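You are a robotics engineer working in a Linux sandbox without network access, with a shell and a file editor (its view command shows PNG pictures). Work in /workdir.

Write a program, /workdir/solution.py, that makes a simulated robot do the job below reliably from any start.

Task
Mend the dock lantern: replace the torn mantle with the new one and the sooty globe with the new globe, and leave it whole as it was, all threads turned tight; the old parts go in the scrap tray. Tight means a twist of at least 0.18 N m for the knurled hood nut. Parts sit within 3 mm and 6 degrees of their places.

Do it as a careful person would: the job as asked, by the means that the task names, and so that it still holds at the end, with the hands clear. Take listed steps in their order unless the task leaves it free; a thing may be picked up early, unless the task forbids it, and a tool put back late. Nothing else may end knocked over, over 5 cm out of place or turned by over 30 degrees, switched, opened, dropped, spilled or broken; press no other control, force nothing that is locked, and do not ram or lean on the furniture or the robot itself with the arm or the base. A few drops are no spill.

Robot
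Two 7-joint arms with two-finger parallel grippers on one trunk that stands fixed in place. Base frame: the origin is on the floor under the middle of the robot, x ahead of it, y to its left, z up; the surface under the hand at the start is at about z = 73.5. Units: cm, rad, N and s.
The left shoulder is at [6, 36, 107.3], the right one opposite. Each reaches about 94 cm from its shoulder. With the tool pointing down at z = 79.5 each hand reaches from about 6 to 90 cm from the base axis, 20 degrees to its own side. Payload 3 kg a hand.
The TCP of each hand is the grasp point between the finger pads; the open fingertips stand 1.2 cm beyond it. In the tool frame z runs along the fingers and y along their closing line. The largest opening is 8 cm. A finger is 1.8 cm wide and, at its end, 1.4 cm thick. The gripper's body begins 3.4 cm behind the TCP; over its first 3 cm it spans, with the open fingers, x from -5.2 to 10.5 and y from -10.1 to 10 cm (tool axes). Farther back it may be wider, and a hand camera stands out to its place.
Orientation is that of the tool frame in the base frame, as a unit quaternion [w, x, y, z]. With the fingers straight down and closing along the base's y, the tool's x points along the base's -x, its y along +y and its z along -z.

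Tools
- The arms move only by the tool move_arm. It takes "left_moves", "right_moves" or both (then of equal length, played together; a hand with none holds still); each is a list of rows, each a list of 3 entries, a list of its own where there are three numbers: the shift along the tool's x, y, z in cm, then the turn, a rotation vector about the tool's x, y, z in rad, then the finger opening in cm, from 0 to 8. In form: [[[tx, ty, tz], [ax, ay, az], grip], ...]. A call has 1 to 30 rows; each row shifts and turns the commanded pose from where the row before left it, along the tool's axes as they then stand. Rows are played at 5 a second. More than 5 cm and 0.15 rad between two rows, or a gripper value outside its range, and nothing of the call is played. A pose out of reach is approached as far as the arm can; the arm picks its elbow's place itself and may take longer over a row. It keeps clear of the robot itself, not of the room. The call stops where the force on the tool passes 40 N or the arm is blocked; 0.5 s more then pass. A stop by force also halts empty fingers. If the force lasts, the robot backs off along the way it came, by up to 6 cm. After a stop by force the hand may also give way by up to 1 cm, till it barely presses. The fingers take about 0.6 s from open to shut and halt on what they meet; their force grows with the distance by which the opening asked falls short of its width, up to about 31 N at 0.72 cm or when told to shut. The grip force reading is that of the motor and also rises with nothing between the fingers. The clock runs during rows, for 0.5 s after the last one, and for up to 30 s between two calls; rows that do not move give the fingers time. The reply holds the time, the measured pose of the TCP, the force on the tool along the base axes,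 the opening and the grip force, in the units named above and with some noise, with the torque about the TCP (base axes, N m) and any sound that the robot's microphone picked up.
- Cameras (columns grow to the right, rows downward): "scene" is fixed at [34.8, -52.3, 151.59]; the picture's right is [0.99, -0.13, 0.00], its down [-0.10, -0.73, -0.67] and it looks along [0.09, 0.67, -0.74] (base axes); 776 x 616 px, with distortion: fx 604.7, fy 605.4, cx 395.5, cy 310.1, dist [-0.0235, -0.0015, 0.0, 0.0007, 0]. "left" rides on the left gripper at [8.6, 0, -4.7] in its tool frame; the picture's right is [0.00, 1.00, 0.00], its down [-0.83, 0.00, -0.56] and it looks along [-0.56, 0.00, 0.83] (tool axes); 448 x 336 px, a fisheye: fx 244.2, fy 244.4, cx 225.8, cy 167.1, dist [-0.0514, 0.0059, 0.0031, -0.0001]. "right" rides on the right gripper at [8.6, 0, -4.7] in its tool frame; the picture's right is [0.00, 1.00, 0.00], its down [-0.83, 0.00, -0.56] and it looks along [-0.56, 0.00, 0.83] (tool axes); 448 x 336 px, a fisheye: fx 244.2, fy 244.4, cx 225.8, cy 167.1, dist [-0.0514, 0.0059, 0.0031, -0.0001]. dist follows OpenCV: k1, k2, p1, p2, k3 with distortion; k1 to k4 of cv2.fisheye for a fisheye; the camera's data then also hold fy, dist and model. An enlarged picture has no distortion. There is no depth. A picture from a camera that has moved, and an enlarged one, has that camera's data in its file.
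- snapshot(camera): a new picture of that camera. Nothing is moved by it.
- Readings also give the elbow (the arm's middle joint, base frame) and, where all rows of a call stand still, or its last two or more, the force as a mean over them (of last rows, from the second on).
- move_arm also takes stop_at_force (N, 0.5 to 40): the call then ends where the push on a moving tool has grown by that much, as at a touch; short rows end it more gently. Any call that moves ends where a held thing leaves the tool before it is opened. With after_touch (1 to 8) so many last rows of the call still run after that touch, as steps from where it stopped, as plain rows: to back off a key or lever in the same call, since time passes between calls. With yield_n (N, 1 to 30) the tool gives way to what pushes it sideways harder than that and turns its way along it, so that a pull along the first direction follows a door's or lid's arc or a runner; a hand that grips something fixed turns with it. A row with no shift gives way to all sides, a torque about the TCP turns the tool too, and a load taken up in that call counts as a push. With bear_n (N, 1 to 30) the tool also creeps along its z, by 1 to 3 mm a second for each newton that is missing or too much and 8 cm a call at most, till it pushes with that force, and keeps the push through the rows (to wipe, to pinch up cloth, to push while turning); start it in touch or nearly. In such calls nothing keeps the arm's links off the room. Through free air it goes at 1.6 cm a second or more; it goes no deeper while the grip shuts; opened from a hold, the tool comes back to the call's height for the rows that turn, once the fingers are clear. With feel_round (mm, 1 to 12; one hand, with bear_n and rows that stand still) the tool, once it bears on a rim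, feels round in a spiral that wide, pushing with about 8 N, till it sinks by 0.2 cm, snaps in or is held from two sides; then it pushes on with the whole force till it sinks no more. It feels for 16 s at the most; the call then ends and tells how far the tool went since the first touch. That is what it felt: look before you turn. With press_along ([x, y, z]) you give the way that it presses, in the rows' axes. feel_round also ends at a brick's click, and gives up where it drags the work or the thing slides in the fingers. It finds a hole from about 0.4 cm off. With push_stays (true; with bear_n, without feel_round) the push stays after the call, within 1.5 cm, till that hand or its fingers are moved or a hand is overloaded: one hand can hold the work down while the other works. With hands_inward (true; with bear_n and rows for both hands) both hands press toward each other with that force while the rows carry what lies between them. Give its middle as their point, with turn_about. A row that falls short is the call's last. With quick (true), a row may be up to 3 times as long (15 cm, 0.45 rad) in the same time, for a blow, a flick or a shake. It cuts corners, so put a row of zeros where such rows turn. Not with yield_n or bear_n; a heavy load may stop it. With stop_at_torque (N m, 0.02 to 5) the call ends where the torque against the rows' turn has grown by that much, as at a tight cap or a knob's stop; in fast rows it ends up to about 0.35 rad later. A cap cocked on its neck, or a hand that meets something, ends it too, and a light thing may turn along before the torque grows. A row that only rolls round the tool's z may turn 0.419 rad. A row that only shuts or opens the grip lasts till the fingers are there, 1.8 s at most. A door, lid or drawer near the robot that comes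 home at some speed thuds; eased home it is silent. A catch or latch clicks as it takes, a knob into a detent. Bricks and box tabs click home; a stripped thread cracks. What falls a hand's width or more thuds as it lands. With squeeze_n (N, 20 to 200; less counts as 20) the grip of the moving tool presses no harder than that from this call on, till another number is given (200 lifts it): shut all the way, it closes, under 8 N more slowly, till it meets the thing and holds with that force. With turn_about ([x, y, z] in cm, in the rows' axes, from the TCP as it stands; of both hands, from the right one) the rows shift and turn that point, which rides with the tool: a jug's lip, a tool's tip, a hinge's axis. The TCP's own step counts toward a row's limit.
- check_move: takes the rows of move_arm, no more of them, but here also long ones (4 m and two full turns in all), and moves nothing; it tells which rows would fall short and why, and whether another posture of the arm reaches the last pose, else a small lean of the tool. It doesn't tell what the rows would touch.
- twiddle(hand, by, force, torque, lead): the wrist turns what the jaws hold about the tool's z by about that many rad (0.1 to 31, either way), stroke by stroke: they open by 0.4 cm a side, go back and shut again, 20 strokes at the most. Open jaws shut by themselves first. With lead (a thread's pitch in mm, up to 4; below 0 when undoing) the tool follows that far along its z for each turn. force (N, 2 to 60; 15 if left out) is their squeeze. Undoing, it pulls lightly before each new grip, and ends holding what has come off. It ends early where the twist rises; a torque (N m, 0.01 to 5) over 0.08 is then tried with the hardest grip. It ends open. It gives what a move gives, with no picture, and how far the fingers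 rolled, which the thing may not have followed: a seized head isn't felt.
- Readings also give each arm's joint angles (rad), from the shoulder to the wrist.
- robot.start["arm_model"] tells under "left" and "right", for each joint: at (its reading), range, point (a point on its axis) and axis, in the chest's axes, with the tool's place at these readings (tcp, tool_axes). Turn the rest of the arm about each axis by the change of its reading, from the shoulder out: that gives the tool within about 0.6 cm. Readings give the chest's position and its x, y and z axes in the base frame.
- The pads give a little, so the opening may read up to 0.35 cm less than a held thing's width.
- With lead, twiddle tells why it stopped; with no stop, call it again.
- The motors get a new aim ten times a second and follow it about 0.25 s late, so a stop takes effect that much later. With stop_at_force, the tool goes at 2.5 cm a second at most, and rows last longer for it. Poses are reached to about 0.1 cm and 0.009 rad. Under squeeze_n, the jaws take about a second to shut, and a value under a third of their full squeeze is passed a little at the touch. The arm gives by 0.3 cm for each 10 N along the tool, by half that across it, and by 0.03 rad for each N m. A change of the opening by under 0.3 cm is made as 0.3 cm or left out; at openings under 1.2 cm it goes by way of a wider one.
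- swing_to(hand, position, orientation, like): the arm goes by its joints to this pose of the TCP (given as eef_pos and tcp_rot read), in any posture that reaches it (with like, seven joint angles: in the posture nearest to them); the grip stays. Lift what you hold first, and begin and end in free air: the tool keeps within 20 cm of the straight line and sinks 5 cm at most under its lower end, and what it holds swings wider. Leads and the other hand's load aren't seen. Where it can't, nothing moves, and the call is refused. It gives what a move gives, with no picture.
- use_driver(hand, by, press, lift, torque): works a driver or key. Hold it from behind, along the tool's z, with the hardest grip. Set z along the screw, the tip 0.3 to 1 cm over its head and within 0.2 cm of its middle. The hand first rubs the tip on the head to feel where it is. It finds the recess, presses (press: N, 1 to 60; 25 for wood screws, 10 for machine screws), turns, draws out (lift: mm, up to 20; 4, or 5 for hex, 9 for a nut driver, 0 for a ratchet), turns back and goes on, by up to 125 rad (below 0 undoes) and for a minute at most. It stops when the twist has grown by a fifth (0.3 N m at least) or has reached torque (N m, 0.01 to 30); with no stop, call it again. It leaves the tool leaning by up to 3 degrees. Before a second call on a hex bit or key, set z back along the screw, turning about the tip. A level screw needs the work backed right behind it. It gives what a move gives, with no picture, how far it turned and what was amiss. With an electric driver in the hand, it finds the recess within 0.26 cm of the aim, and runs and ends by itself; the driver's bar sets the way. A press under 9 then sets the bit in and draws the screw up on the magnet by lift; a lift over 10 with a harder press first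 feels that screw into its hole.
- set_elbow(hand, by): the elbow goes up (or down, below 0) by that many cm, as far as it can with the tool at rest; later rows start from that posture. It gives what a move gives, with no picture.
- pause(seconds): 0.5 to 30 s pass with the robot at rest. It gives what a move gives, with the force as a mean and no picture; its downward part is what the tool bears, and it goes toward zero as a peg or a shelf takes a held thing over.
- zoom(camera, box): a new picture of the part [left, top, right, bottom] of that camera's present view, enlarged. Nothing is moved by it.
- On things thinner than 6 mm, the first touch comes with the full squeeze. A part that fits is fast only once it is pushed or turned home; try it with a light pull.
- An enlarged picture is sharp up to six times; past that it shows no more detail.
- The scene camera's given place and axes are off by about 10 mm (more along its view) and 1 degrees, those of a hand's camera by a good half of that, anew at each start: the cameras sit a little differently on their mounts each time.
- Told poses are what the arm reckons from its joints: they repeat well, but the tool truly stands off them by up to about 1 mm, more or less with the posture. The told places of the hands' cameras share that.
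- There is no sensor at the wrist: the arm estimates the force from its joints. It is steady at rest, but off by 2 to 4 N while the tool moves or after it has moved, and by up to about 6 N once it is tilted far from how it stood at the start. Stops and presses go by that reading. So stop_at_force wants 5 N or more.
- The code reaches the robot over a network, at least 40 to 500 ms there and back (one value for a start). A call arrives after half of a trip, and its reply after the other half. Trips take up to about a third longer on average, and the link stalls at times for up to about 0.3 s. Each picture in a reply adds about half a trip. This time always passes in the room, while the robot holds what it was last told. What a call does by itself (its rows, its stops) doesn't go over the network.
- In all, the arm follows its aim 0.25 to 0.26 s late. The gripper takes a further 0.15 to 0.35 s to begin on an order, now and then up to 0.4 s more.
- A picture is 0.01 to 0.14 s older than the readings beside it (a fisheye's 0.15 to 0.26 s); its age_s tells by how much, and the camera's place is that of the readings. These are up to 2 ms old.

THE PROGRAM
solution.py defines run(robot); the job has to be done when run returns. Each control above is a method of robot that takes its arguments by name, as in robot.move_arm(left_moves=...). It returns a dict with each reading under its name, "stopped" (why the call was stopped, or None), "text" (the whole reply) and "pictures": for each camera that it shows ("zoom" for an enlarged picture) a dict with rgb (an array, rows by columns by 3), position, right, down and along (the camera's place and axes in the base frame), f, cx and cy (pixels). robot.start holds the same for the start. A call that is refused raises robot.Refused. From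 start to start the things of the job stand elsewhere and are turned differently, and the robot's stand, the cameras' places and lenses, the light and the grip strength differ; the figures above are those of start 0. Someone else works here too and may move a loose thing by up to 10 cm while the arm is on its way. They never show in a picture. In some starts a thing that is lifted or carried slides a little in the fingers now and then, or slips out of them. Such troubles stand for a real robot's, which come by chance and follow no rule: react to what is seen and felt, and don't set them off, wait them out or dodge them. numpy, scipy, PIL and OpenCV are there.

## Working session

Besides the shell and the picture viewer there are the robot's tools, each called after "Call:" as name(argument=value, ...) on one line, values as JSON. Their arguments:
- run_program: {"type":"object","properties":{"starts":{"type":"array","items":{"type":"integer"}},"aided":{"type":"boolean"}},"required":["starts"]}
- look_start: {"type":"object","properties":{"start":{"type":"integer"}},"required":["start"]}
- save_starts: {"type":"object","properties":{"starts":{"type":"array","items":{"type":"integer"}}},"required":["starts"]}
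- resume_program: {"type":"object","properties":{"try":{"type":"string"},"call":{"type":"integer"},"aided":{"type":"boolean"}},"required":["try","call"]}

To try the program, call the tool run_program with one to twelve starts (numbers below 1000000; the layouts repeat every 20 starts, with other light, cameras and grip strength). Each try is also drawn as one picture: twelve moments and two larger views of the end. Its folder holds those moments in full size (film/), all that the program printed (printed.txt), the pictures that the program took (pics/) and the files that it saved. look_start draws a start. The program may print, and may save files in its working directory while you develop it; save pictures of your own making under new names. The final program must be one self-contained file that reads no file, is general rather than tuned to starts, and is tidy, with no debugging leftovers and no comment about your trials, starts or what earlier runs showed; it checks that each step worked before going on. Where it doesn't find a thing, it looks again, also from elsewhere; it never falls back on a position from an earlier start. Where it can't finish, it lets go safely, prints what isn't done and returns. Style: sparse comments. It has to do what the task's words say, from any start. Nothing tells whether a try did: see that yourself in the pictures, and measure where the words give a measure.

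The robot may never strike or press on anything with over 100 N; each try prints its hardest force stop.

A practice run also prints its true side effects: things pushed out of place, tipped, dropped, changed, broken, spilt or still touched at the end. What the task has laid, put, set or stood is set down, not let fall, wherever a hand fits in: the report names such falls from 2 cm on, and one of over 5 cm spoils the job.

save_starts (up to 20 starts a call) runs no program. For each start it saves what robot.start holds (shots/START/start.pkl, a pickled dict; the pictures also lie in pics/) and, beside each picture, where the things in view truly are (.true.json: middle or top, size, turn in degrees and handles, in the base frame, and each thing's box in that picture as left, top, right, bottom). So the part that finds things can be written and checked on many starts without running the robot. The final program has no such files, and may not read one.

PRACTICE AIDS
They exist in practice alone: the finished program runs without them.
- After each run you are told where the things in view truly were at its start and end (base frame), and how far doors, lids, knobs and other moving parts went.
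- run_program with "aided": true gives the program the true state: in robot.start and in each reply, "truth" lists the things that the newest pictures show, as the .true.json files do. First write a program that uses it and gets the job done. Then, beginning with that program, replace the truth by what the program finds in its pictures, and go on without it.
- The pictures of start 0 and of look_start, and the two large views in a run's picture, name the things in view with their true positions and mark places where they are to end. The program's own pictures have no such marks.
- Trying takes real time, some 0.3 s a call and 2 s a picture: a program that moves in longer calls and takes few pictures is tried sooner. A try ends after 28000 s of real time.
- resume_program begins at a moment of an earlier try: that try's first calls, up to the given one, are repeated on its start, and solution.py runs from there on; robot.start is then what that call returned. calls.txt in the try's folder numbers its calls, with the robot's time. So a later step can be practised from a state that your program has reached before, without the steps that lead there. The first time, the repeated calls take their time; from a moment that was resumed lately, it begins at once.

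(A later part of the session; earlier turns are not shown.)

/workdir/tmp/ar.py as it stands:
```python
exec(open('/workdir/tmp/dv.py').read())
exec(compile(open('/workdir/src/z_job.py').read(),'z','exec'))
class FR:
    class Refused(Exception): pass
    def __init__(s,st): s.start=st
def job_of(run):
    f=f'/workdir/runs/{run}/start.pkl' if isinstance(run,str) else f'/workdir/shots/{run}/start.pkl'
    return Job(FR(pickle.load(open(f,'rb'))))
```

```bash
cd /workdir && cat src/a_geom.py src/b_see.py; sed -n 290,302p src/z_job.py
```

```text
"""Mends the dock lantern: new mantle and globe on, old ones in the scrap tray. Units: cm, N, rad."""
import cv2
import numpy as np
from scipy.optimize import least_squares
from scipy.spatial import cKDTree
from scipy.spatial.transform import Rotation

TABLE = 73.5
TRAY_FLOOR, BOARD_TOP, ROD_TOP = 0.4, 0.9, 22.4
LEAD = 0.125 / (2 * np.pi)  # the nut's travel for each radian
THREAD = 0.8                # the nut's travel from its seat to the thread's end
TIGHT = 0.25                # N m
PRESS = 12                  # on the nut, so that the lantern doesn't turn along
ROLL = 0.418                # the longest roll of one row
UPSET = 35                  # degrees of tilt from which a part has to be stood up
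UP = np.array([0.0, 0.0, 1.0])
norm = np.linalg.norm


# ---- geometry: a pose is a 4 x 4 matrix ----

def unit(v):
    return np.asarray(v, float) / (norm(v, axis=-1, keepdims=True) + 1e-12)


def spin(vector):
    return Rotation.from_rotvec(vector).as_matrix()


def rotvec(R):
    return Rotation.from_matrix(R).as_rotvec()


def pose(place=(0, 0, 0), R=np.eye(3)):
    T = np.eye(4)
    T[:3, :3], T[:3, 3] = R, place
    return T


def inverse(T):
    return pose(-T[:3, :3].T @ T[:3, 3], T[:3, :3].T)


def apply(T, points):
    return np.asarray(points, float) @ T[:3, :3].T + T[:3, 3]


def shifted(T, by):
    return pose(T[:3, 3] + by, T[:3, :3])


def raised(T, by):
    return shifted(T, by * UP)


def backed(tool, back, up):
    """A tool pose moved level, away from its camera's side, and up."""
    return shifted(tool, up * UP - back * unit(tool[:3, 0] * [1, 1, 0]))


def aim(heading, lean=0.0):
    """Tool axes with the camera toward `heading` and the fingers leaning that way (degrees)."""
    return spin(np.radians(heading) * UP) @ spin([0, np.radians(180 - lean), 0]) @ spin(np.pi * UP)


def along(axis):
    """The least rotation that takes the vertical to `axis`."""
    side = np.cross(UP, axis)
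    way = unit(side) if norm(side) > 1e-9 else np.array([1.0, 0, 0])
    return spin(way * np.arctan2(norm(side), axis[2]))


def tilt(T):
    return np.degrees(np.arccos(np.clip(T[2, 2], -1, 1)))


def apart(A, B):
    """Horizontal distance between two poses."""
    return norm(A[:2, 3] - B[:2, 3])


def grid(xs, ys):
    return np.stack(np.meshgrid(xs, ys), -1).reshape(-1, 2)


# ---- shapes ----

class Turned:
    """A solid of revolution about z, from closed counter-clockwise (radius, height) outlines."""
    CELL = 0.025

    def __init__(self, *outlines, among=()):
        """`among` are the outlines of other solids on the same axis, which may hide this one."""
        self.outlines = [np.array(o, float) for o in outlines]
        corners = np.vstack(self.outlines)
        self.radius, self.height = corners.max(0)
        self.middle = UP * (corners[:, 1].min() + self.height) / 2
        columns, rows = (np.vstack([corners, *among]).max(0) / self.CELL).astype(int) + 6
        solid = np.zeros((rows, columns), np.uint8)
        for o in [*self.outlines, *among]:
            cv2.fillPoly(solid, [np.round(o / self.CELL + [0, 1]).astype(np.int32)], 1)
        self.solid = cv2.erode(solid, np.ones((3, 3), np.uint8)) > 0

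    def lifted(self, by):
        return [o + [0, by] for o in self.outlines]

    def hides(self, points, eye):
        reach = norm(np.multiply(self.solid.shape, [1, 2])) * self.CELL
        ray = points[:, None] + unit(eye - points)[:, None] * np.arange(0.1, min(reach, 16), 0.12)[:, None]
        row = np.clip(np.round(ray[..., 2] / self.CELL + 1), 0, self.solid.shape[0] - 1).astype(int)
        col = np.minimum(np.round(norm(ray[..., :2], axis=-1) / self.CELL), self.solid.shape[1] - 1).astype(int)
        return self.solid[row, col].any(1)

    def edges(self, eye, step):
        """Points and tangents of the rims and silhouettes that are seen from `eye`."""
        out, bearing = np.hypot(*eye[:2]) + 1e-6, np.arctan2(eye[1], eye[0])
        points, tangents = [], []
        for o in self.outlines:
            sides = np.roll(o, -1, 0) - o
            normals = unit(sides[:, ::-1] * [1, -1])
            for (r, h), side, n, before in zip(o, sides, normals, np.roll(normals, 1, 0)):
                if r > 0:
                    a = np.linspace(0, 2 * np.pi, max(16, int(2 * np.pi * r / step)), endpoint=False)
                    sight = np.c_[out * np.cos(a - bearing) - r, np.full(len(a), eye[2] - h)]
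                    front, back = sight @ n > 0, sight @ before > 0
                    a = a[(front | back) if n @ before < 0.8 else (front != back)]
                    points.append(np.c_[r * np.cos(a), r * np.sin(a), np.full(len(a), h)])
                    tangents.append(np.c_[-np.sin(a), np.cos(a), 0 * a])
                cosine = (r - n[1] * (eye[2] - h) / n[0]) / out if abs(n[0]) > 0.05 else 2
                if abs(cosine) < 1 and r + side[0] / 2 > 0 and n[0] > 0:
                    count = max(1, int(norm(side) / step * min(1, 0.2 + out / abs(eye[2] - h))))
                    line = [r, h] + (np.arange(count)[:, None] + 0.5) / count * side
                    for a in bearing + np.array([1, -1]) * np.arccos(cosine):
                        to3d = np.array([[np.cos(a), np.sin(a), 0], [0, 0, 1]])
                        points.append(line @ to3d)
                        tangents.append(np.tile(unit(side) @ to3d, (count, 1)))
        points, tangents = np.vstack(points), np.vstack(tangents)
        seen = ~self.hides(points, eye)
        return points[seen], tangents[seen]

    def surface(self):
        points = []
        for o in self.outlines:
            for a, b in zip(o, np.roll(o, -1, 0)):
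                for r, h in np.linspace(a, b, int(norm(b - a)) + 1, endpoint=False):
                    t = np.linspace(0, 2 * np.pi, int(8 * r) + 1, endpoint=False)
                    points.append(np.c_[r * np.cos(t), r * np.sin(t), np.full(len(t), h)])
        return np.vstack(points)

    def resting(self, axis):
        """Height of the origin over the support when the shape's z points along `axis`."""
        r, h = np.vstack(self.outlines).T
        return np.max(r * np.hypot(*axis[:2]) - h * axis[2])


class Panels:
    """A thing known by the edges of a parallelogram (a corner and two sides) and filled by `solid` ones."""

    def __init__(self, face, *solid):
        self.face, self.solid = np.array(face, float), np.array(solid or [face], float)
        self.radius = norm(self.face[1] + self.face[2]) / 2
        self.middle = self.face[0] + (self.face[1] + self.face[2]) / 2

    def edges(self, eye, step):
        corner, a, b = self.face
        points, tangents = [], []
        for start, side in ((corner, a), (corner, b), (corner + a, b), (corner + b, a)):
            share = np.linspace(0.08, 0.92, max(4, int(norm(side) / step)))
            points.append(start + share[:, None] * side)
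            tangents.append(np.tile(unit(side), (len(share), 1)))
        return np.vstack(points), np.vstack(tangents)

    def surface(self):
        return np.vstack([corner + grid(np.linspace(0, 1, int(norm(a)) + 2), np.linspace(0, 1, int(norm(b)) + 2))
                          @ [a, b] for corner, a, b in self.solid])


NUT = Turned([(0.42, 0), (0.9, 0), (0.9, 0.4), (1.36, 0.4), (1.36, 1.6), (1.2, 1.6), (1.0, 1.92), (0.6, 2.12),
              (0, 2.2), (0, 1.5), (0.42, 1.5)])
HOOD = Turned([(0.45, 4.0), (2.2, 4.0), (2.2, 1.9), (5.9, 0), (6.1, 0), (6.1, 0.3), (2.4, 2.1), (2.4, 4.0),
               (2.2, 4.2), (0.45, 4.2)])
HEAD = Turned([(0.45, 0), (1.1, 0), (1.1, 0.8), (1.6, 0.8), (1.6, 2.1), (1.55, 2.15), (0.45, 2.15)])
MANTLE = Turned([(0.7, 0), (1.1, 0), (1.1, 1.0), (1.55, 1.75), (1.65, 2.65), (1.5, 3.7), (1.1, 4.5), (1.1, 5.7),
                 (0.7, 5.7)])
GLOBE = Turned([(3.75, 0), (4.1, 0), (4.1, 8.0), (3.75, 8.0)])
ROD = Turned([(0, 15.7), (0.4, 15.7), (0.4, 22.3), (0.3, 22.4), (0, 22.4)])
BODY = Turned([(0, 0), (5.8, 0), (5.8, 4.5), (5.2, 6), (3.6, 6.8), (3.6, 9.2), (4.7, 9.2), (4.7, 10.8), (4.38, 10.8),
               (4.38, 9.7), (0.6, 9.7), (0.6, 15.7), (0, 15.7)], *ROD.outlines)
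TRAY = Panels(((-10, -7.5, 3), (20, 0, 0), (0, 15, 0)),
              *[((-10, y, 0), (20, 0, 0), (0, 0, 3)) for y in (-7.5, 7.5)],
              *[((x, -7.5, 0), (0, 15, 0), (0, 0, 3)) for x in (-10, 10)])
BOARD = Panels(*[((-10, -6, 0.9), (20, 0, 0), (0, 12, 0))] * 2,
               *[((x, 0, 0.9), (1, 0, 0), (0, 0, 2)) for x in (-6, 5)])
LEAFLET = Panels(*[((-21, -9.65, 0), (42, 0, 0), (0, 15, 26.5))] * 2, ((-21, 9.65, 0), (42, 0, 0), (0, -10, 16)))


# ---- seeing ----

# Slices of a finger with some margin: tool z, half its width, inner and outer face.
FINGER = [(1.3, 1.05, -0.15, 1.55), (-0.8, 1.05, -0.15, 1.7), (-2.5, 1.2, 0.8, 2.9), (-3.6, 1.2, 0.3, 2.9)]
MOUNT_SLACK = [0.7] * 3 + [0.015] * 3


class View:
    """A hand camera's picture, with the tool's pose and opening at the time."""

    def __init__(self, picture, tool, width, arm):
        self.picture, self.tool, self.arm = picture, tool, arm
        self.lab = cv2.cvtColor(picture["rgb"].astype(np.float32) / 255, cv2.COLOR_RGB2Lab)
        soft = cv2.GaussianBlur(self.lab, (0, 0), 0.9)
        gx, gy = (cv2.Sobel(soft, cv2.CV_32F, *d, scale=1 / 8) for d in ((1, 0), (0, 1)))
        self.tensor = np.dstack([(gx * gx - gy * gy).sum(2), 2 * (gx * gy).sum(2), (gx * gx + gy * gy).sum(2)])
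        self.usable = self.free_pixels(width)

    def camera(self):
        return self.tool @ self.arm.mount

    def pixels(self, local):
        """Where points in the camera's frame show."""
        p = self.picture
        side = np.hypot(local[..., 0], local[..., 1]) + 1e-9
        if p.get("model") == "fisheye":
            t = np.minimum(np.arctan2(side, local[..., 2]), 1.5)
            scale = t * np.polyval([*p["dist"][::-1], 1], t * t) / side
        else:
            scale = 1 / np.maximum(local[..., 2], 0.01 * side)
        return local[..., :2] * scale[..., None] * [p["f"], p.get("fy", p["f"])] + [p["cx"], p["cy"]]

    def project(self, points):
        return self.pixels(apply(inverse(self.camera()), points))

    def scale(self, point):
        """Pixels to the cm at a point."""
        ray = point - self.camera()[:3, 3]
        across = along(unit(ray))[:, :2].T
        return norm(self.project(point + 0.1 * across) - self.project(point), axis=1).mean() / 0.1

    def free_pixels(self, width):
        """The pixels that show neither the hand nor the lens's black corners."""
        mask = np.ones(self.lab.shape[:2], np.uint8)
        to_camera = inverse(self.arm.mount)
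        for sign in (1, -1):
            slices = [[(x, sign * (width / 2 + y), z) for x in (-half, half) for y in (inner, outer)]
                      for z, half, inner, outer in FINGER]
            for low, high in zip(slices, slices[1:]):
                corners = np.round(self.pixels(apply(to_camera, low + high))).astype(np.int32)
                cv2.fillConvexPoly(mask, cv2.convexHull(corners), 0)
        palm = [(x, y, z) for x, z in ((1.7, -3.3), (3.2, -8)) for y in np.linspace(-10.2, 10.2, 15)]
        palm = self.pixels(apply(to_camera, palm[:15] + palm[:14:-1]))
        cv2.fillPoly(mask, [np.round(palm).astype(np.int32)], 0)
        black = cv2.morphologyEx((self.picture["rgb"].max(2) == 0).astype(np.uint8), cv2.MORPH_OPEN, np.ones((9, 9)))
        return cv2.erode(mask & (1 - black), np.ones((5, 5), np.uint8), borderValue=0).astype(np.float32)

    def ignore(self, shape, T):
        """Leaves out the pixels that a thing covers."""
        hull = cv2.convexHull(np.round(self.project(apply(T, shape.surface()))).astype(np.int32))
        cv2.fillConvexPoly(self.usable, hull, 0)
        cv2.polylines(self.usable, [hull], True, 0, 5)

    def colour(self, name):
        """Which pixels are red, grey or white, judged against the table's wood."""
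        light, a, b = self.lab.transpose(2, 0, 1)
        chroma, hue = np.hypot(a, b), np.degrees(np.arctan2(b, a))
        wood = (hue > 58) & (hue < 100) & (chroma > 12)
        wood_light, wood_chroma = (np.percentile(x[wood], 60) if wood.any() else 25 for x in (light, chroma))
        grey = chroma < 0.6 * wood_chroma
        return {"red": (chroma > 30) & (hue > 10) & (hue < 48), "grey": grey,
                "white": grey & (light > 0.9 * wood_light)}[name].astype(np.float32)

    def sample(self, image, at):
        flat = np.clip(at, -9, 9999).reshape(-1, at.shape[-2], 2).astype(np.float32)
        return cv2.remap(image, flat, None, cv2.INTER_LINEAR).reshape(at.shape[:-1] + image.shape[2:])

    def directions(self, blur):
        """The edges' doubled angle as a vector, of length near 1 on a clear edge."""
        t = cv2.GaussianBlur(self.tensor, (0, 0), blur) if blur > 0.5 else self.tensor
        return np.dstack([t[..., :2] / (t[..., 2:] + 2.5 / max(1, blur)) * self.usable[..., None], self.usable])

    def outline(self, shape, T, step=None):
        """A shape's visible edge points in its own frame, their pixels and their normals in the picture."""
        eye = apply(inverse(T), self.camera()[:3, 3])
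        points, tangents = shape.edges(eye, step or shape.radius / 12)
        at = self.project(apply(T, points))
        normals = unit(self.project(apply(T, points + 0.01 * tangents)) - at)[:, ::-1] * [1, -1]
        return points, at, normals


def agreement(found, normals):
    """Mean agreement of sampled edge directions with a model's normals; unseen points count partly against it."""
    nx, ny = normals[..., 0], normals[..., 1]
    seen = found[..., 2].sum(-1)
    return (found[..., 0] * (nx * nx - ny * ny) + found[..., 1] * 2 * nx * ny).sum(-1) / np.maximum(
        seen, 0.6 * found.shape[-2] + 1e-6)


def quality(view, shape, T):
    _, at, normals = view.outline(shape, T)
    if len(at) < 8:
        return 0.0
    blur = 0.03 * view.scale(apply(T, shape.middle))
    return float(agreement(view.sample(view.directions(blur), at), normals))


def matches(view, shape, T, spread):
    """Pairs a shape's edge points with edges in the picture about `spread` cm away at the most."""
    points, at, normals = view.outline(shape, T)
    if len(points) < 8:
        return None
    scale = view.scale(apply(T, shape.middle))
    sigma = max(1.0, spread * scale)
    offsets = np.linspace(-2.5, 2.5, 2 * int(min(5 * sigma, 40)) + 1) * sigma
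    t = view.sample(view.tensor, at[:, None] + offsets[:, None] * normals[:, None])
    nx, ny = normals[:, :1], normals[:, 1:]
    power = np.maximum(t[..., 0] * (nx * nx - ny * ny) + t[..., 1] * 2 * nx * ny, 0)
    peak = (power >= np.roll(power, 1, 1)) & (power > np.roll(power, -1, 1))
    peak[:, [0, -1]] = False
    worth = peak * power / (power + 0.3 * t[..., 2] + 3) * np.exp(-0.5 * (offsets / sigma) ** 2)
    best, rows = np.clip(worth.argmax(1), 1, len(offsets) - 2), np.arange(len(at))
    low, top, high = (np.sqrt(power[rows, best + k]) for k in (-1, 0, 1))
    offset = offsets[best] + (offsets[1] - offsets[0]) * np.clip((high - low) / (4 * top - 2 * low - 2 * high + 1e-6),
                                                                 -0.5, 0.5)
    weight = worth[rows, best] * (view.sample(view.usable, at) > 0.99)
    noise = max(0.5, 0.015 * scale, 0.25 * sigma)
    return points, at + offset[:, None] * normals, normals, np.sqrt(weight * 40 / len(at)) / noise


def fit(views, shape, T, slack, spread=0.3, arm=None):
    """Refines a shape's pose on the pictures' edges. `slack` is the doubt in its place (x, y, z) and in its
    turn about its own axes. With `arm`, that arm's camera mount is refined too."""
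    slack = np.r_[slack, MOUNT_SLACK if arm else []] + 1e-6
    centre, first_mount = pose(shape.middle), arm.mount if arm else None

    def placed(x):
        if arm:
            arm.mount = first_mount @ pose(x[6:9], spin(x[9:]))
        return shifted(T @ centre @ pose(R=spin(x[3:6])) @ inverse(centre), x[:3])

    def misfit(x, pairs):
        at = placed(x)
        return np.concatenate([((v.project(apply(at, points)) - target) * normals).sum(1) * weight
                               for v, (points, target, normals, weight) in pairs])

    x = np.zeros(len(slack))
    for width in np.geomspace(spread, 0.04, 12):
        pairs = [(v, m) for v in views for m in [matches(v, shape, placed(x), width)] if m]
        if not pairs:
            break
        now = misfit(x, pairs)
        J = np.array([misfit(x + step, pairs) - now for step in np.eye(len(x)) * 1e-4]).T * 1e4
        x -= np.linalg.solve(J.T @ J + np.diag(slack ** -2), J.T @ now + x / slack ** 2)
    T = placed(x)
    return T, min(quality(v, shape, T) for v in views)


def search(view, shape, guesses, reach, tolerance, keep=3, colour=None, spacing=0.0):
    """Slides each guessed pose over the level plane, up to `reach` cm; gives the best poses that lie `spacing`
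    apart, best first."""
    scale = view.scale(apply(guesses[0], shape.middle))
    field = view.directions(0.6 * tolerance * scale)
    tint = cv2.blur(view.colour(colour), (int(shape.radius * scale) | 1,) * 2) if colour else view.usable * 0 + 1
    eye, found = view.camera()[:3, 3], []
    for guess in guesses:
        block = min(reach, max(2 * tolerance, 0.12 * norm(apply(guess, shape.middle) - eye)))
        count = int(np.ceil((reach - block) / (2 * block)))
        fine = np.linspace(-block, block, int(2 * block / tolerance) + 2)
        fine = np.pad(grid(fine, fine), ((0, 0), (0, 1)))
        for x, y in grid(*[np.arange(-count, count + 1) * 2 * block] * 2):
            T = shifted(guess, [x, y, 0])
            middles = view.project(apply(T, shape.middle) + fine)
            weight = np.minimum(1, 0.3 + 1.4 * view.sample(tint, middles))
            if np.hypot(x, y) > reach + block or weight.max() < 0.5:
                continue
            points, _, normals = view.outline(shape, T, shape.radius / 5)
            if len(points) > 8:
                at = view.project(apply(T, points) + fine[:, None])
                score = weight * agreement(view.sample(field, at), normals)
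                found.append((score.max(), shifted(T, fine[score.argmax()])))
    best = []
    for _, T in sorted(found, key=lambda f: -f[0]):
        if len(best) < keep and all(norm(T - other) > 1e-6 + 3 * tolerance * np.allclose(T[:3, :3], other[:3, :3])
                                    and norm((T - other)[:3] @ [*shape.middle, 1]) >= spacing for other in best):
            best.append(T)
    return best


def best_of(fits):
    return max(fits, key=lambda f: f[1], default=(None, 0.0))


def line_up(arm, views, shape, T):
    """Finds how an arm's camera sits, and the place of a shape near T, from several views of that shape."""
    seen = []
    for view in views:
        starts = search(view, shape, [T], 3, 0.3)
        found, good = best_of(fit([view], shape, start, [2, 2, 2, 0.03, 0.03, 0], 0.6) for start in starts)
        if good > 0.4:
            seen.append((view.camera(), apply(inverse(view.camera()) @ found, shape.middle)))

    def misfit(x):
        places = [apply(camera @ pose(x[3:6], spin(x[6:])), point) - apply(T, shape.middle) - x[:3]
                  for camera, point in seen]
        return np.r_[np.ravel(places) / 0.15, x / [3, 3, 1, *MOUNT_SLACK]]

    x = least_squares(misfit, np.zeros(9), loss="soft_l1").x
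    arm.mount = arm.mount @ pose(x[3:6], spin(x[6:]))
    rough, _ = fit(views, shape, shifted(T, x[:3]), [3, 3, 1, 0, 0, 0], 0.4, arm)
    return fit(views, shape, rough, [3, 3, 1, 0, 0, 0], 0.2, arm)
        return max(0.15, part.width - 0.5) < arm.width < part.width + 0.5

    def take(self, arm, part):
        """Takes a part and lifts it clear of where it was."""
        if part is self.nut and self.on_lantern(part):
            self.unscrew(arm, part)
        else:
            self.close_on(arm, part)
        part.hold = part.held(arm.tool)
        arm.load = apply(part.hold, part.shape.surface())
        rise = self.lantern.pose[2, 3] + ROD_TOP + 1.5 - part.pose[2, 3] if self.on_lantern(part) else 5
        self.stack = [p for p in self.stack if p is not part]
        if arm.line(raised(arm.tool, rise), 0.5, stop_at_force=10) and self.between_fingers(arm, part):
```

```bash
cd /workdir && cat dev.py dev2.py mkresume.py tmp/sim.py tmp/s1.py tmp/s2.py tmp/ed.py
```

```text
# ---- DEV ----
import pickle as _pk, time as _time
from PIL import Image as _Im
np.set_printoptions(precision=2, suppress=True, linewidth=200)
TRUTH = {}
_look, _call, _count = Arm.look, Arm.call, [0, 0]
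def _call2(self, control, **a):
    r = _call(self, control, **a)
    _count[1] += 1
    for t in r.get('truth') or []: TRUTH[t['name']] = t
    return r
def _look2(self, point=None, size=None):
    v = _look(self, point, size)
    v.n = _count[0]; _count[0] += 1
    _pk.dump(dict(picture=v.picture, tool=v.tool, width=self.width, side=self.side, mount=self.mount, told=self.told_mount, truth=dict(TRUTH), point=point, size=size, clock=self.state['clock'], call=_count[1]), open('v%03d.pkl' % v.n, 'wb'))
    return v
Arm.look, Arm.call = _look2, _call2

NAMES={'hood nut':'knurled hood nut','hood':'lantern hood','spares board':'lantern spares board','leaflet':'lantern leaflet','lantern':'dock lantern'}
JOB=[None]
def _err(t,T=None):
    T=t.pose if T is None else T
    tr=TRUTH.get(NAMES.get(t.name,t.name))
    if T is None: return 'None'
    m=apply(T,t.shape.middle) if isinstance(t.shape,Turned) else T[:3,3]
    s='%s tilt %.1f'%(m,tilt(T))
    if tr: s+=' ERR %s (true tilt %s)'%(m-tr['centre'],tr.get('tilt'))
    return s
_LOG=open('log.txt','w'); _print=print
def log(*a): _print('%6.1f #%d v%d'%(JOB[0].right.state['clock'],_count[1],_count[0]-1),*a,flush=True,file=_LOG)
def print(*a,**k):
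    log('!!',*a); _print('%.0f'%JOB[0].right.state['clock'],*[str(x)[:200] for x in a],flush=True)
def _wrap(cls,name,after=None,before=None):
    f=getattr(cls,name); static=isinstance(cls.__dict__[name],staticmethod)
    def g(self,*a,**k):
        if cls is Job: JOB[0]=self
        b=before(self,*a,**k) if before else None
        r=f(*a,**k) if static else f(self,*a,**k)
        if after: after(self,r,b,*a,**k)
        return r
    g.__name__=name
    setattr(cls,name,g)
_fit=fit; Q=[]
def fit(*a,**k):
    r=_fit(*a,**k); Q.append(r[1]); return r
def _q():
    s='q%.2f'%max(Q or [0]); Q.clear(); return s
def _clr(*a,**k): Q.clear()
def _hd(T): return 'hd %.0f lean %.0f'%(np.degrees(np.arctan2(T[1,0],T[0,0])),180-tilt(T))
def _st(s):
    st=dict(s.robot.start); st['pictures']={k:{a:b for a,b in p.items() if a!='rgb'} for k,p in st['pictures'].items()}
    _pk.dump(st,open('start.pkl','wb'))
_wrap(Job,'survey',lambda s,r,b:[log(t.name,_err(t)) for t in s.things[:4]],_st)
_wrap(Job,'calibrate',lambda s,r,b,a:log('calib',a.side,a.mount[:3,3]-a.told_mount[:3,3],_err(s.lantern),_q()),_clr)
_wrap(Job,'measure_lantern',lambda s,r,b,a,h=None:log('  lantern moved',s.lantern.pose[:3,3]-b[:3,3],np.array(Q[-4:]),_q()),lambda s,*a:(Q.clear(),s.lantern.pose)[1])
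_wrap(Job,'measure_tray',lambda s,r,b,*a:log('  tray',_err(s.tray),_q()),_clr)
_wrap(Job,'inspect',lambda s,r,b,a,p,g:log('  inspect',p.name,'None' if r is None else _err(p,r),_q()),_clr)
_wrap(Job,'find',None,lambda s,a,p,pl:log(' find',p.name,np.array(pl)))
_wrap(Job,'close_on',lambda s,r,b,a,p:log(' closed',p.name,a.width,a.state[a.side+'_finger_force'],_hd(a.tool),a.joints))
def _ch(s,r,b,a,p):
    D=inverse(b)@p.hold
    log('  hold',p.name,'w',a.width,'d',apply(D,p.shape.middle)-p.shape.middle,np.degrees(rotvec(D[:3,:3])),_q(),_err(p,a.tool@p.hold).split('tilt',1)[1])
_wrap(Job,'check_hold',_ch,lambda s,a,p:(Q.clear(),p.hold)[1])
_wrap(Job,'let_go',lambda s,r,b,a,p:log(' let go',p.name,_err(p),_hd(a.tool),a.joints))
_wrap(Job,'look_on_rod',lambda s,r,b,a,p,l:log(' on rod',p.name,p in s.stack,_err(p),np.array(Q),_q()),_clr)
def _tw(s,r,b,a,step,**k):
    x=''
    if TRUTH and (step>0 or 0):
        a.call('snapshot',camera=a.side) if r[1] or step<0.2 else 0
        n,l=TRUTH['knurled hood nut'],TRUTH['dock lantern']; x=(n['centre'],(n['yaw']-l['yaw'])%360,l['yaw']) if r[1] or step<0.2 else ''
    log('   twist %.2f'%step,'%.2f'%r[0],r[1],a.tool[:3,3],a.state[a.side+'_contact_force'],a.state[a.side+'_torque'],a.state[a.side+'_finger_force'],x)
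_wrap(Job,'twist',_tw)
def _mv(s,a,p,put,done):
    log('MOVE',p.name,put.__name__)
    step=[i for i,x in enumerate(s.steps()) if len(x)>4 and x[3] is p and x[4]==put][0]
    _pk.dump(dict(step=step,poses={t.name:(t.pose,getattr(t,'last_seen',None)) for t in s.things},stack=[p.name for p in s.stack],arms={a.side:(a.mount,a.told_mount) for a in (s.left,s.right)}),open('state%03d.pkl'%_count[1],'wb'))
_wrap(Job,'move',None,_mv)
def _cl(s,r,b,c,**k):
    for l in r['text'].split('\n'):
        if 'sound' in l or 'hear' in l or 'microphone' in l: log('   SOUND',l)
    if c in('twiddle','swing_to') or k.get('press_along') or (r['stopped'] and not k.get('stop_at_force') and not k.get('stop_at_torque')): log('   ',c,'feel' if k.get('feel_round') else 'wriggle' if k.get('press_along') else '',s.tool[:3,3],r.get('fingers rolled',''),r['stopped'])
    elif r['stopped'] and not k.get('stop_at_torque'): log('    touch',s.tool[:3,3],r[s.side+'_contact_force'],r['stopped'][28:70])
_wrap(Arm,'call',_cl)
_wrap(Job,'work',None,lambda s,st:0)
"""usage: mkresume.py RUN STATECALL [expfile]: builds solution.py that resumes with the saved state"""
import sys,pickle,base64,glob,os,numpy as np
run,call=sys.argv[1],int(sys.argv[2])
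d=f'runs/{run}'
if os.path.exists(d+'/start.pkl'): st=pickle.load(open(d+'/start.pkl','rb'))
else: st=pickle.load(open(f"shots/{int(run.split('start')[1])}/start.pkl",'rb'))
st={k:v for k,v in st.items() if k not in('truth','text')}
st['pictures']={k:{a:(None if a=='rgb' else b) for a,b in p.items()} for k,p in st['pictures'].items()}
state=pickle.load(open(d+'/state%03d.pkl'%call,'rb'))
blob=base64.b64encode(pickle.dumps((st,state))).decode()
src=''.join(open(f).read() for f in sorted(glob.glob('src/*.py'))+['dev.py','dev2.py'])
src+='''
import base64 as _b64
_ST,_STATE=_pk.loads(_b64.b64decode(%r))
class _Proxy:
    def __init__(s,r): s._r=r; s.start=_ST
    def __getattr__(s,n): return getattr(s._r,n)
def restore(robot):
    for p in _ST['pictures'].values(): p['rgb']=np.zeros((336,448,3),np.uint8)
    job=Job(_Proxy(robot)); JOB[0]=job
    job.right.state.update(robot.start)
    for t in job.things:
        t.pose,seen=_STATE['poses'][t.name]
        if seen is not None: t.last_seen=seen
    job.stack[:]=[p for n in _STATE['stack'] for p in job.parts if p.name==n]
    for a in (job.left,job.right): a.mount,a.told_mount=_STATE['arms'][a.side]
    _count[1]=%d
    return job
def run(robot):
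    job=restore(robot)
    job.work(job.steps()[_STATE['step']:])
'''%(blob,call)
if len(sys.argv)>3: src+=open(sys.argv[3]).read()
open('solution.py','w').write(src)
compile(src,'s','exec'); print('ok')
exec(open('/workdir/tmp/ar.py').read())
TR=pickle.load(open('/workdir/tmp/truth.pkl','rb'))
LOG=[]
def setq(a,q):
    p,R,_,_=a.forward(q[None]); x,y,z,w=Rotation.from_matrix(R[0]).as_quat()
    a.state[a.side+'_eef_pos']=p[0]; a.state[a.side+'_tcp_rot']=[w,x,y,z]; a.state[a.side+'_joint angles']=q
def ik(a,T,q):
    low,high=a.limits
    for i in range(8):
        p,R,piv,ax=a.forward(q[None]); e=np.r_[(T[:3,3]-p[0])/40,rotvec(T[:3,:3]@R[0].T)]
        J=np.c_[np.cross(ax[0],p[0]-piv[0])/40,ax[0]].T; U=J.T@np.linalg.inv(J@J.T+1e-4*np.eye(6))
        ease=(np.maximum(0,.3-(q-low))-np.maximum(0,.3-(high-q)))*(i<4); ease[0]-=.03*q[0]*(i<2); ease[2]-=.03*q[2]*(i<2)
        st=U@(e-J@ease)+ease; q=np.clip(q+st/max(1,abs(st).max()/.3),low,high)
        if norm(e)<2e-4 and i>=2: break
    return q
def call(a,c,**k):
    r=dict(stopped=None); j=a.job
    if c=='move_arm':
        T,q=a.tool,a.joints; Ts,qs=[],[]
        for s,t,g in k[a.side+'_moves']:
            if norm(s)>5 or (norm(t)>.15 and (norm(t[:2])>1e-6 or norm(t)>.419)): raise Exception('row too long %s %s'%(s,t))
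            T=T@pose(s,spin(t)); q=ik(a,T,q); a.state[a.side+'_width']=g if g else j.now.width; Ts.append(T); qs.append(q)
        setq(a,q)
        if norm(a.tool-T)>.3: LOG.append('SHORT %.1f %s q %s'%(norm(a.tool-T),j.now.name,q))
        but=[j.now]+([j.lantern,*j.stack] if apart(a.tool,j.lantern.pose)<5 else [])
        g=a.clearance(np.array(Ts),np.array(qs),j.cloud(*but),a.width if a.width>3 or a.grip else a.width,a.load,landing=True).min()
        if g<-1.0: LOG.append('GAP %.1f %s at %s'%(g,j.now.name,a.tool[:3,3]))
        if k.get('stop_at_torque'):
            j.turned+=sum(t[2] for s,t,g in k[a.side+'_moves'])
    elif c=='swing_to':
        w,x,y,z=k['orientation']; setq(a,ik(a,pose(k['position'],Rotation.from_quat([x,y,z,w]).as_matrix()),np.array(k['like']))); LOG.append('swing '+j.now.name)
    elif c=='twiddle': r['stopped']='come off'
    a.state.update(r); return r
Arm.call=call
_line=Arm.line
def line(a,T,step=3.5,**o):
    f=o.get('stop_at_force')
    if f in(5,6): _line(a,raised(T,1.2 if f==5 else .6),3.5); return True
    return _line(a,T,3.5)
Arm.line=line
Arm.look=lambda *a,**k:None
Job.measure_lantern=lambda *a:None
Job.check_hold=lambda *a:None
def mt(s,arm,part): s.go_and_watch(arm,s.tray.middle,40)
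Job.measure_tray=mt
def insp(s,arm,part,g):
    if s.on_lantern(part) or tilt(g)<1 or part.hold is None and not getattr(part,'fresh',0): return g
    part.fresh=0; m=apply(g,part.shape.middle); rest=min([x for x in part.slants if x!=10],key=lambda x:abs(x-tilt(g)))
    LOG.append('set %s at %.0f'%(part.name,tilt(g)))
    return part.resting(m,s.floor(m),rest,np.arctan2(g[1,2],g[0,2]))
Job.inspect=insp
_lg=Job.let_go
def lg(s,arm,part): _lg(s,arm,part); part.fresh=1
Job.let_go=lg
def lor(s,arm,part,l): s.stack.append(part); s.set_lantern(s.lantern.pose)
Job.look_on_rod=lor
def so(s,arm,nut):
    across=s.wound_up(arm,1)[:3,:3]@nut.hold[:3,0]
    s.thread_on(arm,nut,spin(np.arctan2(across[1],across[0])*UP)); s.twist(arm,ROLL); s.roll_back(arm,-4.18,s.wound_up(arm,1)); s.tight=True; s.leave_seated(arm,nut)
Job.screw_on=so
_mv=Job.move
def mv(s,arm,part,*a): s.now=part; return _mv(s,arm,part,*a)
Job.move=mv
def print(*a): LOG.append('!! '+str(a[0])[:70])
LEAF={0:(81.4,17.6,-84),1:(94.7,12.3,-87),3:(88.2,22.9,-85),7:(74.1,-4.7,-79),12:(89.3,18.4,-85)}
def world(n,rng):
    j=job_of(n); t=TR[n]; j.now=j.nut; j.turned=0; j.strokes=1
    for a in(j.left,j.right): a.job=j
    P=lambda x,y,yaw:pose((x,y,TABLE),spin(np.radians(yaw)*UP))
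    L=t['dock lantern']['centre']; j.set_lantern(P(L[0],L[1],0))
    j.tray.pose=P(*t['dock scrap']['top'][:2],t['dock scrap']['yaw'])
    b=t.get('lantern spares board'); g=t['new globe']; m=t['new mantle']
    j.board.pose=P(*b['centre'][:2],b['yaw']) if b else P(*(np.add(g['centre'],m['centre'])/2)[:2],-90)
    lf=t.get('lantern leaflet')
    j.leaflet.pose=P(*LEAF[n]) if n in LEAF else P(*lf['centre'][:2],lf['yaw']) if lf else P(L[0]+38,L[1]+6,-85)
    for p,d in((j.new_globe,g),(j.new_mantle,m)):
        R=spin(rng.uniform(0,6.3)*UP)@spin([0,np.radians(d['tilt']),0]); p.pose=pose(d['centre']-R@p.shape.middle,R)
    return j
def drop(j,part,near,rng,reach):
    for _ in range(200):
        a=rng.uniform(0,6.3); pl=np.r_[near[:2]+rng.uniform(2,reach)*np.array([np.cos(a),np.sin(a)]),TABLE]
        sl=rng.choice([s for s in part.slants if s!=10 and not(part is j.hood and s)])
        part.pose=part.resting(pl,j.floor(pl),sl,rng.uniform(0,6.3))
        if pl[0]>j.lantern.pose[0,3]-8 and j.cloud(part,j.board).query(part.points())[0].min()>.8 and apart(part.pose,j.lantern.pose)>7: break
    j.stack=[p for p in j.stack if p is not part]
    LOG.append('DROP %s %d at %s'%(part.name,sl,pl[:2]))
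def one(a):
    n,seed=a; rng=np.random.default_rng(seed*100+n); j=world(n,rng); LOG.clear(); t0=time.time()
    def prep():
        j.withdraw(j.right)
        for arm in(j.left,j.right):
            foot=j.lantern.pose[:3,3]; bearing=arm.bearing(foot)
            for turn,lean,height in ((225,0,37),(330,0,30),(115,0,30),(90,48,38),(90,48,29)):
                arm.travel(pose(foot+height*UP,aim(bearing-arm.sign*turn,lean)),j.cloud())
            if arm is j.left:
                for p in(j.new_globe,j.new_mantle):
                    j.go_and_watch(arm,j.board.middle,40); j.go_and_watch(arm,p.middle,17+2*p.shape.radius,leans=(15,50))
                j.withdraw(arm)
    steps=j.steps(); steps[0]=('prep',prep)
    if seed:
        for i in rng.choice([4,5,7,8,10,12,12,10],2):
            nm,f,arm,part,*r=steps[i]
            if f.__name__!='mv': continue
            def g(arm,part,*r): drop(j,part,part.pose[:3,3],rng,16); j.now=part; j.go_and_watch(arm,part.middle,20,leans=(15,50)); j.move(arm,part,*r)
            steps[i]=(nm,g,arm,part,*r)
    j.work(steps)
    out=[]
    for l in LOG:
        if not out or out[-1][:40]!=l[:40]: out.append(l)
    return '%d/%d %.0fs: '%(n,seed,time.time()-t0)+' | '.join(out).replace('!! The lantern is mended.','OK').replace('Trying again, as ','')
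if __name__=='__main__':
    from multiprocessing import Pool
    L=[tuple(map(int,x.split('/'))) for x in sys.argv[1:]] if '/' in sys.argv[1] else [(n,int(s)) for s in sys.argv[1:] for n in range(20)]
    with Pool(2) as p:
        for x in p.imap(one,L): sys.stdout.write(x[:900]+'\n'); sys.stdout.flush()
import builtins
exec(open('/workdir/tmp/sim.py').read().split("if __name__")[0])
pp=builtins.print
_pr=Job.plan_release
def pr(s,arm,part,places,*a):
    r=_pr(s,arm,part,places,*a)
    if len(places)>2: pp(part.name,np.array(places)[:,:2].round().tolist(),'->',r[:3,3],round(tilt(r)))
    return r
Job.plan_release=pr
_cr=Arm.cross
def cr(a,t,c):
    q=a.joints; r=_cr(a,t,c)
    if not r: pp('cross failed',a.job.now.name,a.tool[:3,3],q,'->',t[:3,3],'hd %.0f lean %.0f'%(np.degrees(np.arctan2(t[1,0],t[0,0])),180-tilt(t)),a.postures(t[None]))
    return r
Arm.cross=cr
for x in sys.argv[1:]:
    n,s=map(int,x.split('/')); t=TR[n]; pp(n,t['dock lantern']['centre'],t['dock scrap']['top'],t.get('lantern leaflet',{}).get('centre'))
    pp(one((n,s))[:300])
import builtins
exec(open('/workdir/tmp/sim.py').read().split("if __name__")[0])
pp=builtins.print
j=world(5,np.random.default_rng(0)); arm=j.right
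for part,sl in ((j.nut,90),(j.nut,180),(j.head,90),(j.head,58),(j.head,180),(j.old_mantle,99),(j.old_globe,90)):
  for b in ((0,1.6,3.14,4.7) if part is j.nut and sl==90 else (0,)):
    j.stack=[]; part.pose=part.resting(np.array([58,-6,TABLE]),TABLE,sl,b)
    o,bo=part.grasps(TABLE); T=np.array(o); q,room=arm.postures(T); gap=arm.clearance(T,q,j.cloud(part),part.opening+.4,landing=True)
    L=[(round(np.degrees(np.arctan2(t[2,0],-t[2,2]))),round(np.degrees(np.arctan2(t[1,0],t[0,0]))),round(-x/.025),round(r,1),round(g,1)) for t,x,r,g in zip(T,bo,room,gap)]
    pp(part.name,sl,b,' '.join('[%d h%d>%d r%.1f g%.1f]'%l for l in (L if sl!=180 else [l for l in L if l[1]==0])))
    part.pose=None
def sub(f,a,b,n=1):
    s=open(f).read(); assert s.count(a)>=1,(f,a); assert n==0 or s.count(a)==n,(f,a,s.count(a)); open(f,'w').write(s.replace(a,b))
def cut(f,a,b,new):
    s=open(f).read(); i=s.index(a); j=s.index(b,i); open(f,'w').write(s[:i]+new+s[j:])
A,B,C,Y,Z=['/workdir/src/'+x+'.py' for x in('a_geom','b_see','c_arm','y_things','z_job')]
```

```bash
cd /workdir && export OMP_NUM_THREADS=1 OPENBLAS_NUM_THREADS=1; timeout 560 python tmp/sim.py 1 2>&1 | cut -c1-420
```

```text
0/1 9s: DROP sooty globe 90 at [50.13  8.64] | DROP new mantle 0 at [60.96 41.3 ] | OK
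1/1 17s: DROP torn mantle 0 at [ 53.79 -10.78] | DROP hood nut 90 at [ 81.78 -14.84] | set hood nut at 90 | set hood nut at 14 | !! Stopped, as the hood nut could not be moved. Not done: screwing the nu
2/1 11s: DROP torn mantle 99 at [37.55 15.56] | set torn mantle at 103 | DROP hood nut 180 at [70.31 -7.72] | set hood nut at 180 | set hood nut at 104 | set hood nut at 90 | set hood nut at 14 | OK
3/1 14s: DROP torn mantle 0 at [47.88  1.39] | DROP hood nut 90 at [67.77 -4.37] | set hood nut at 90 | set hood nut at 14 | !! Stopped, as the hood nut could not be moved. Not done: screwing the nu
4/1 5s: DROP torn mantle 99 at [58.32  8.07] | !! there is no room to take the torn mantle. | SHORT 1.2 torn mantle q [ 0.55  0.98  0.3   0.19 -0.02  2.12  1.09] | !! there is no room to take the torn mantle. | SHORT 0.6 torn mantle q [ 0.54  0.92  0.32  0.27 -0.03  2.1   1.1 ] | !! there is no room to take the torn mantle. | SHORT 0.7 torn mantle q [ 0.49  0.8   0.35  0.45 -0.02  2.04  1.11] | !! there is no room to
5/1 15s: DROP sooty globe 90 at [31.22 19.8 ] | DROP hood nut 90 at [55.99 -6.61] | set hood nut at 90 | !! Stopped, as the hood nut could not be moved. Not done: screwing the nu
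6/1 9s: DROP sooty globe 0 at [41.75 -6.08] | DROP torn mantle 0 at [39.99 10.23] | OK
7/1 14s: DROP burner head 0 at [ 46.42 -12.19] | DROP hood nut 180 at [ 54.1  -12.04] | set hood nut at 180 | set hood nut at 104 | set hood nut at 90 | !! Stopped, as the hood nut could not be moved. Not done: screwing the nu
8/1 9s: DROP sooty globe 90 at [67.67 15.42] | DROP torn mantle 0 at [67.91 12.85] | !! there is no room to take the torn mantle. | SHORT 0.5 torn mantle q [ 1.1   1.05 -0.41  0.41 -0.52  1.71 -1.63] | !! there is no room to take the torn mantle. | SHORT 1.4 torn mantle q [ 1.1   1.18 -0.85  0.19 -0.08  1.8  -1.74] | !! there is no room to take the torn mantle. | SHORT 0.8 torn mantle q [ 1.26  1.05 -1.    0.48 -0.01
9/1 8s: DROP new globe 0 at [41.75 45.32] | DROP hood nut 0 at [ 48.47 -18.02] | OK
10/1 14s: DROP torn mantle 0 at [ 36.9  -13.94] | DROP hood nut 90 at [ 62.31 -25.26] | set hood nut at 90 | !! Stopped, as the hood nut could not be moved. Not done: screwing the nu
11/1 6s: DROP burner head 90 at [50.77 -5.01] | !! there is no room to take the burner head. | !! Stopped, as the burner head could not be moved. Not done: putting the 
12/1 8s: DROP hood nut 0 at [ 80.31 -16.89] | OK
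13/1 13s: DROP torn mantle 0 at [ 35.27 -15.66] | SHORT 19.6 torn mantle q [-1.77 -0.88  1.56  1.51 -2.77 -0.58  1.26] | SHORT 0.4 torn mantle q [-1.77 -0.94  1.49  1.53 -2.61 -0.58  1.14] | SHORT 33.7 torn mantle q [-2.45 -0.52  2.1   0.72 -2.64 -0.58  1.12] | swing torn mantle | DROP hood nut 180 at [ 72.07 -33.97] | set hood nut at 180 | set hood nut at 104 | set hood nut at 90 | !! Stopped, as the hood nut could 
14/1 4s: DROP sooty globe 90 at [30.39  8.82] | !! there is no room to take the sooty globe. | !! Stopped, as the sooty globe could not be moved. Not done: scrapping th
15/1 8s: DROP new mantle 0 at [46.81 24.03] | DROP burner head 0 at [51.76 -8.89] | OK
16/1 8s: DROP torn mantle 0 at [55.52 -3.53] | DROP burner head 90 at [54.92  4.4 ] | set burner head at 90 | set burner head at 81 | set burner head at 9 | OK
17/1 9s: DROP torn mantle 0 at [38.68 10.73] | DROP burner head 58 at [ 71.42 -18.94] | set burner head at 58 | set burner head at 9 | OK
18/1 10s: DROP new mantle 0 at [58.2  52.61] | DROP new globe 90 at [80.66 50.28] | OK
19/1 7s: DROP hood nut 0 at [ 78.42 -28.27] | OK
```

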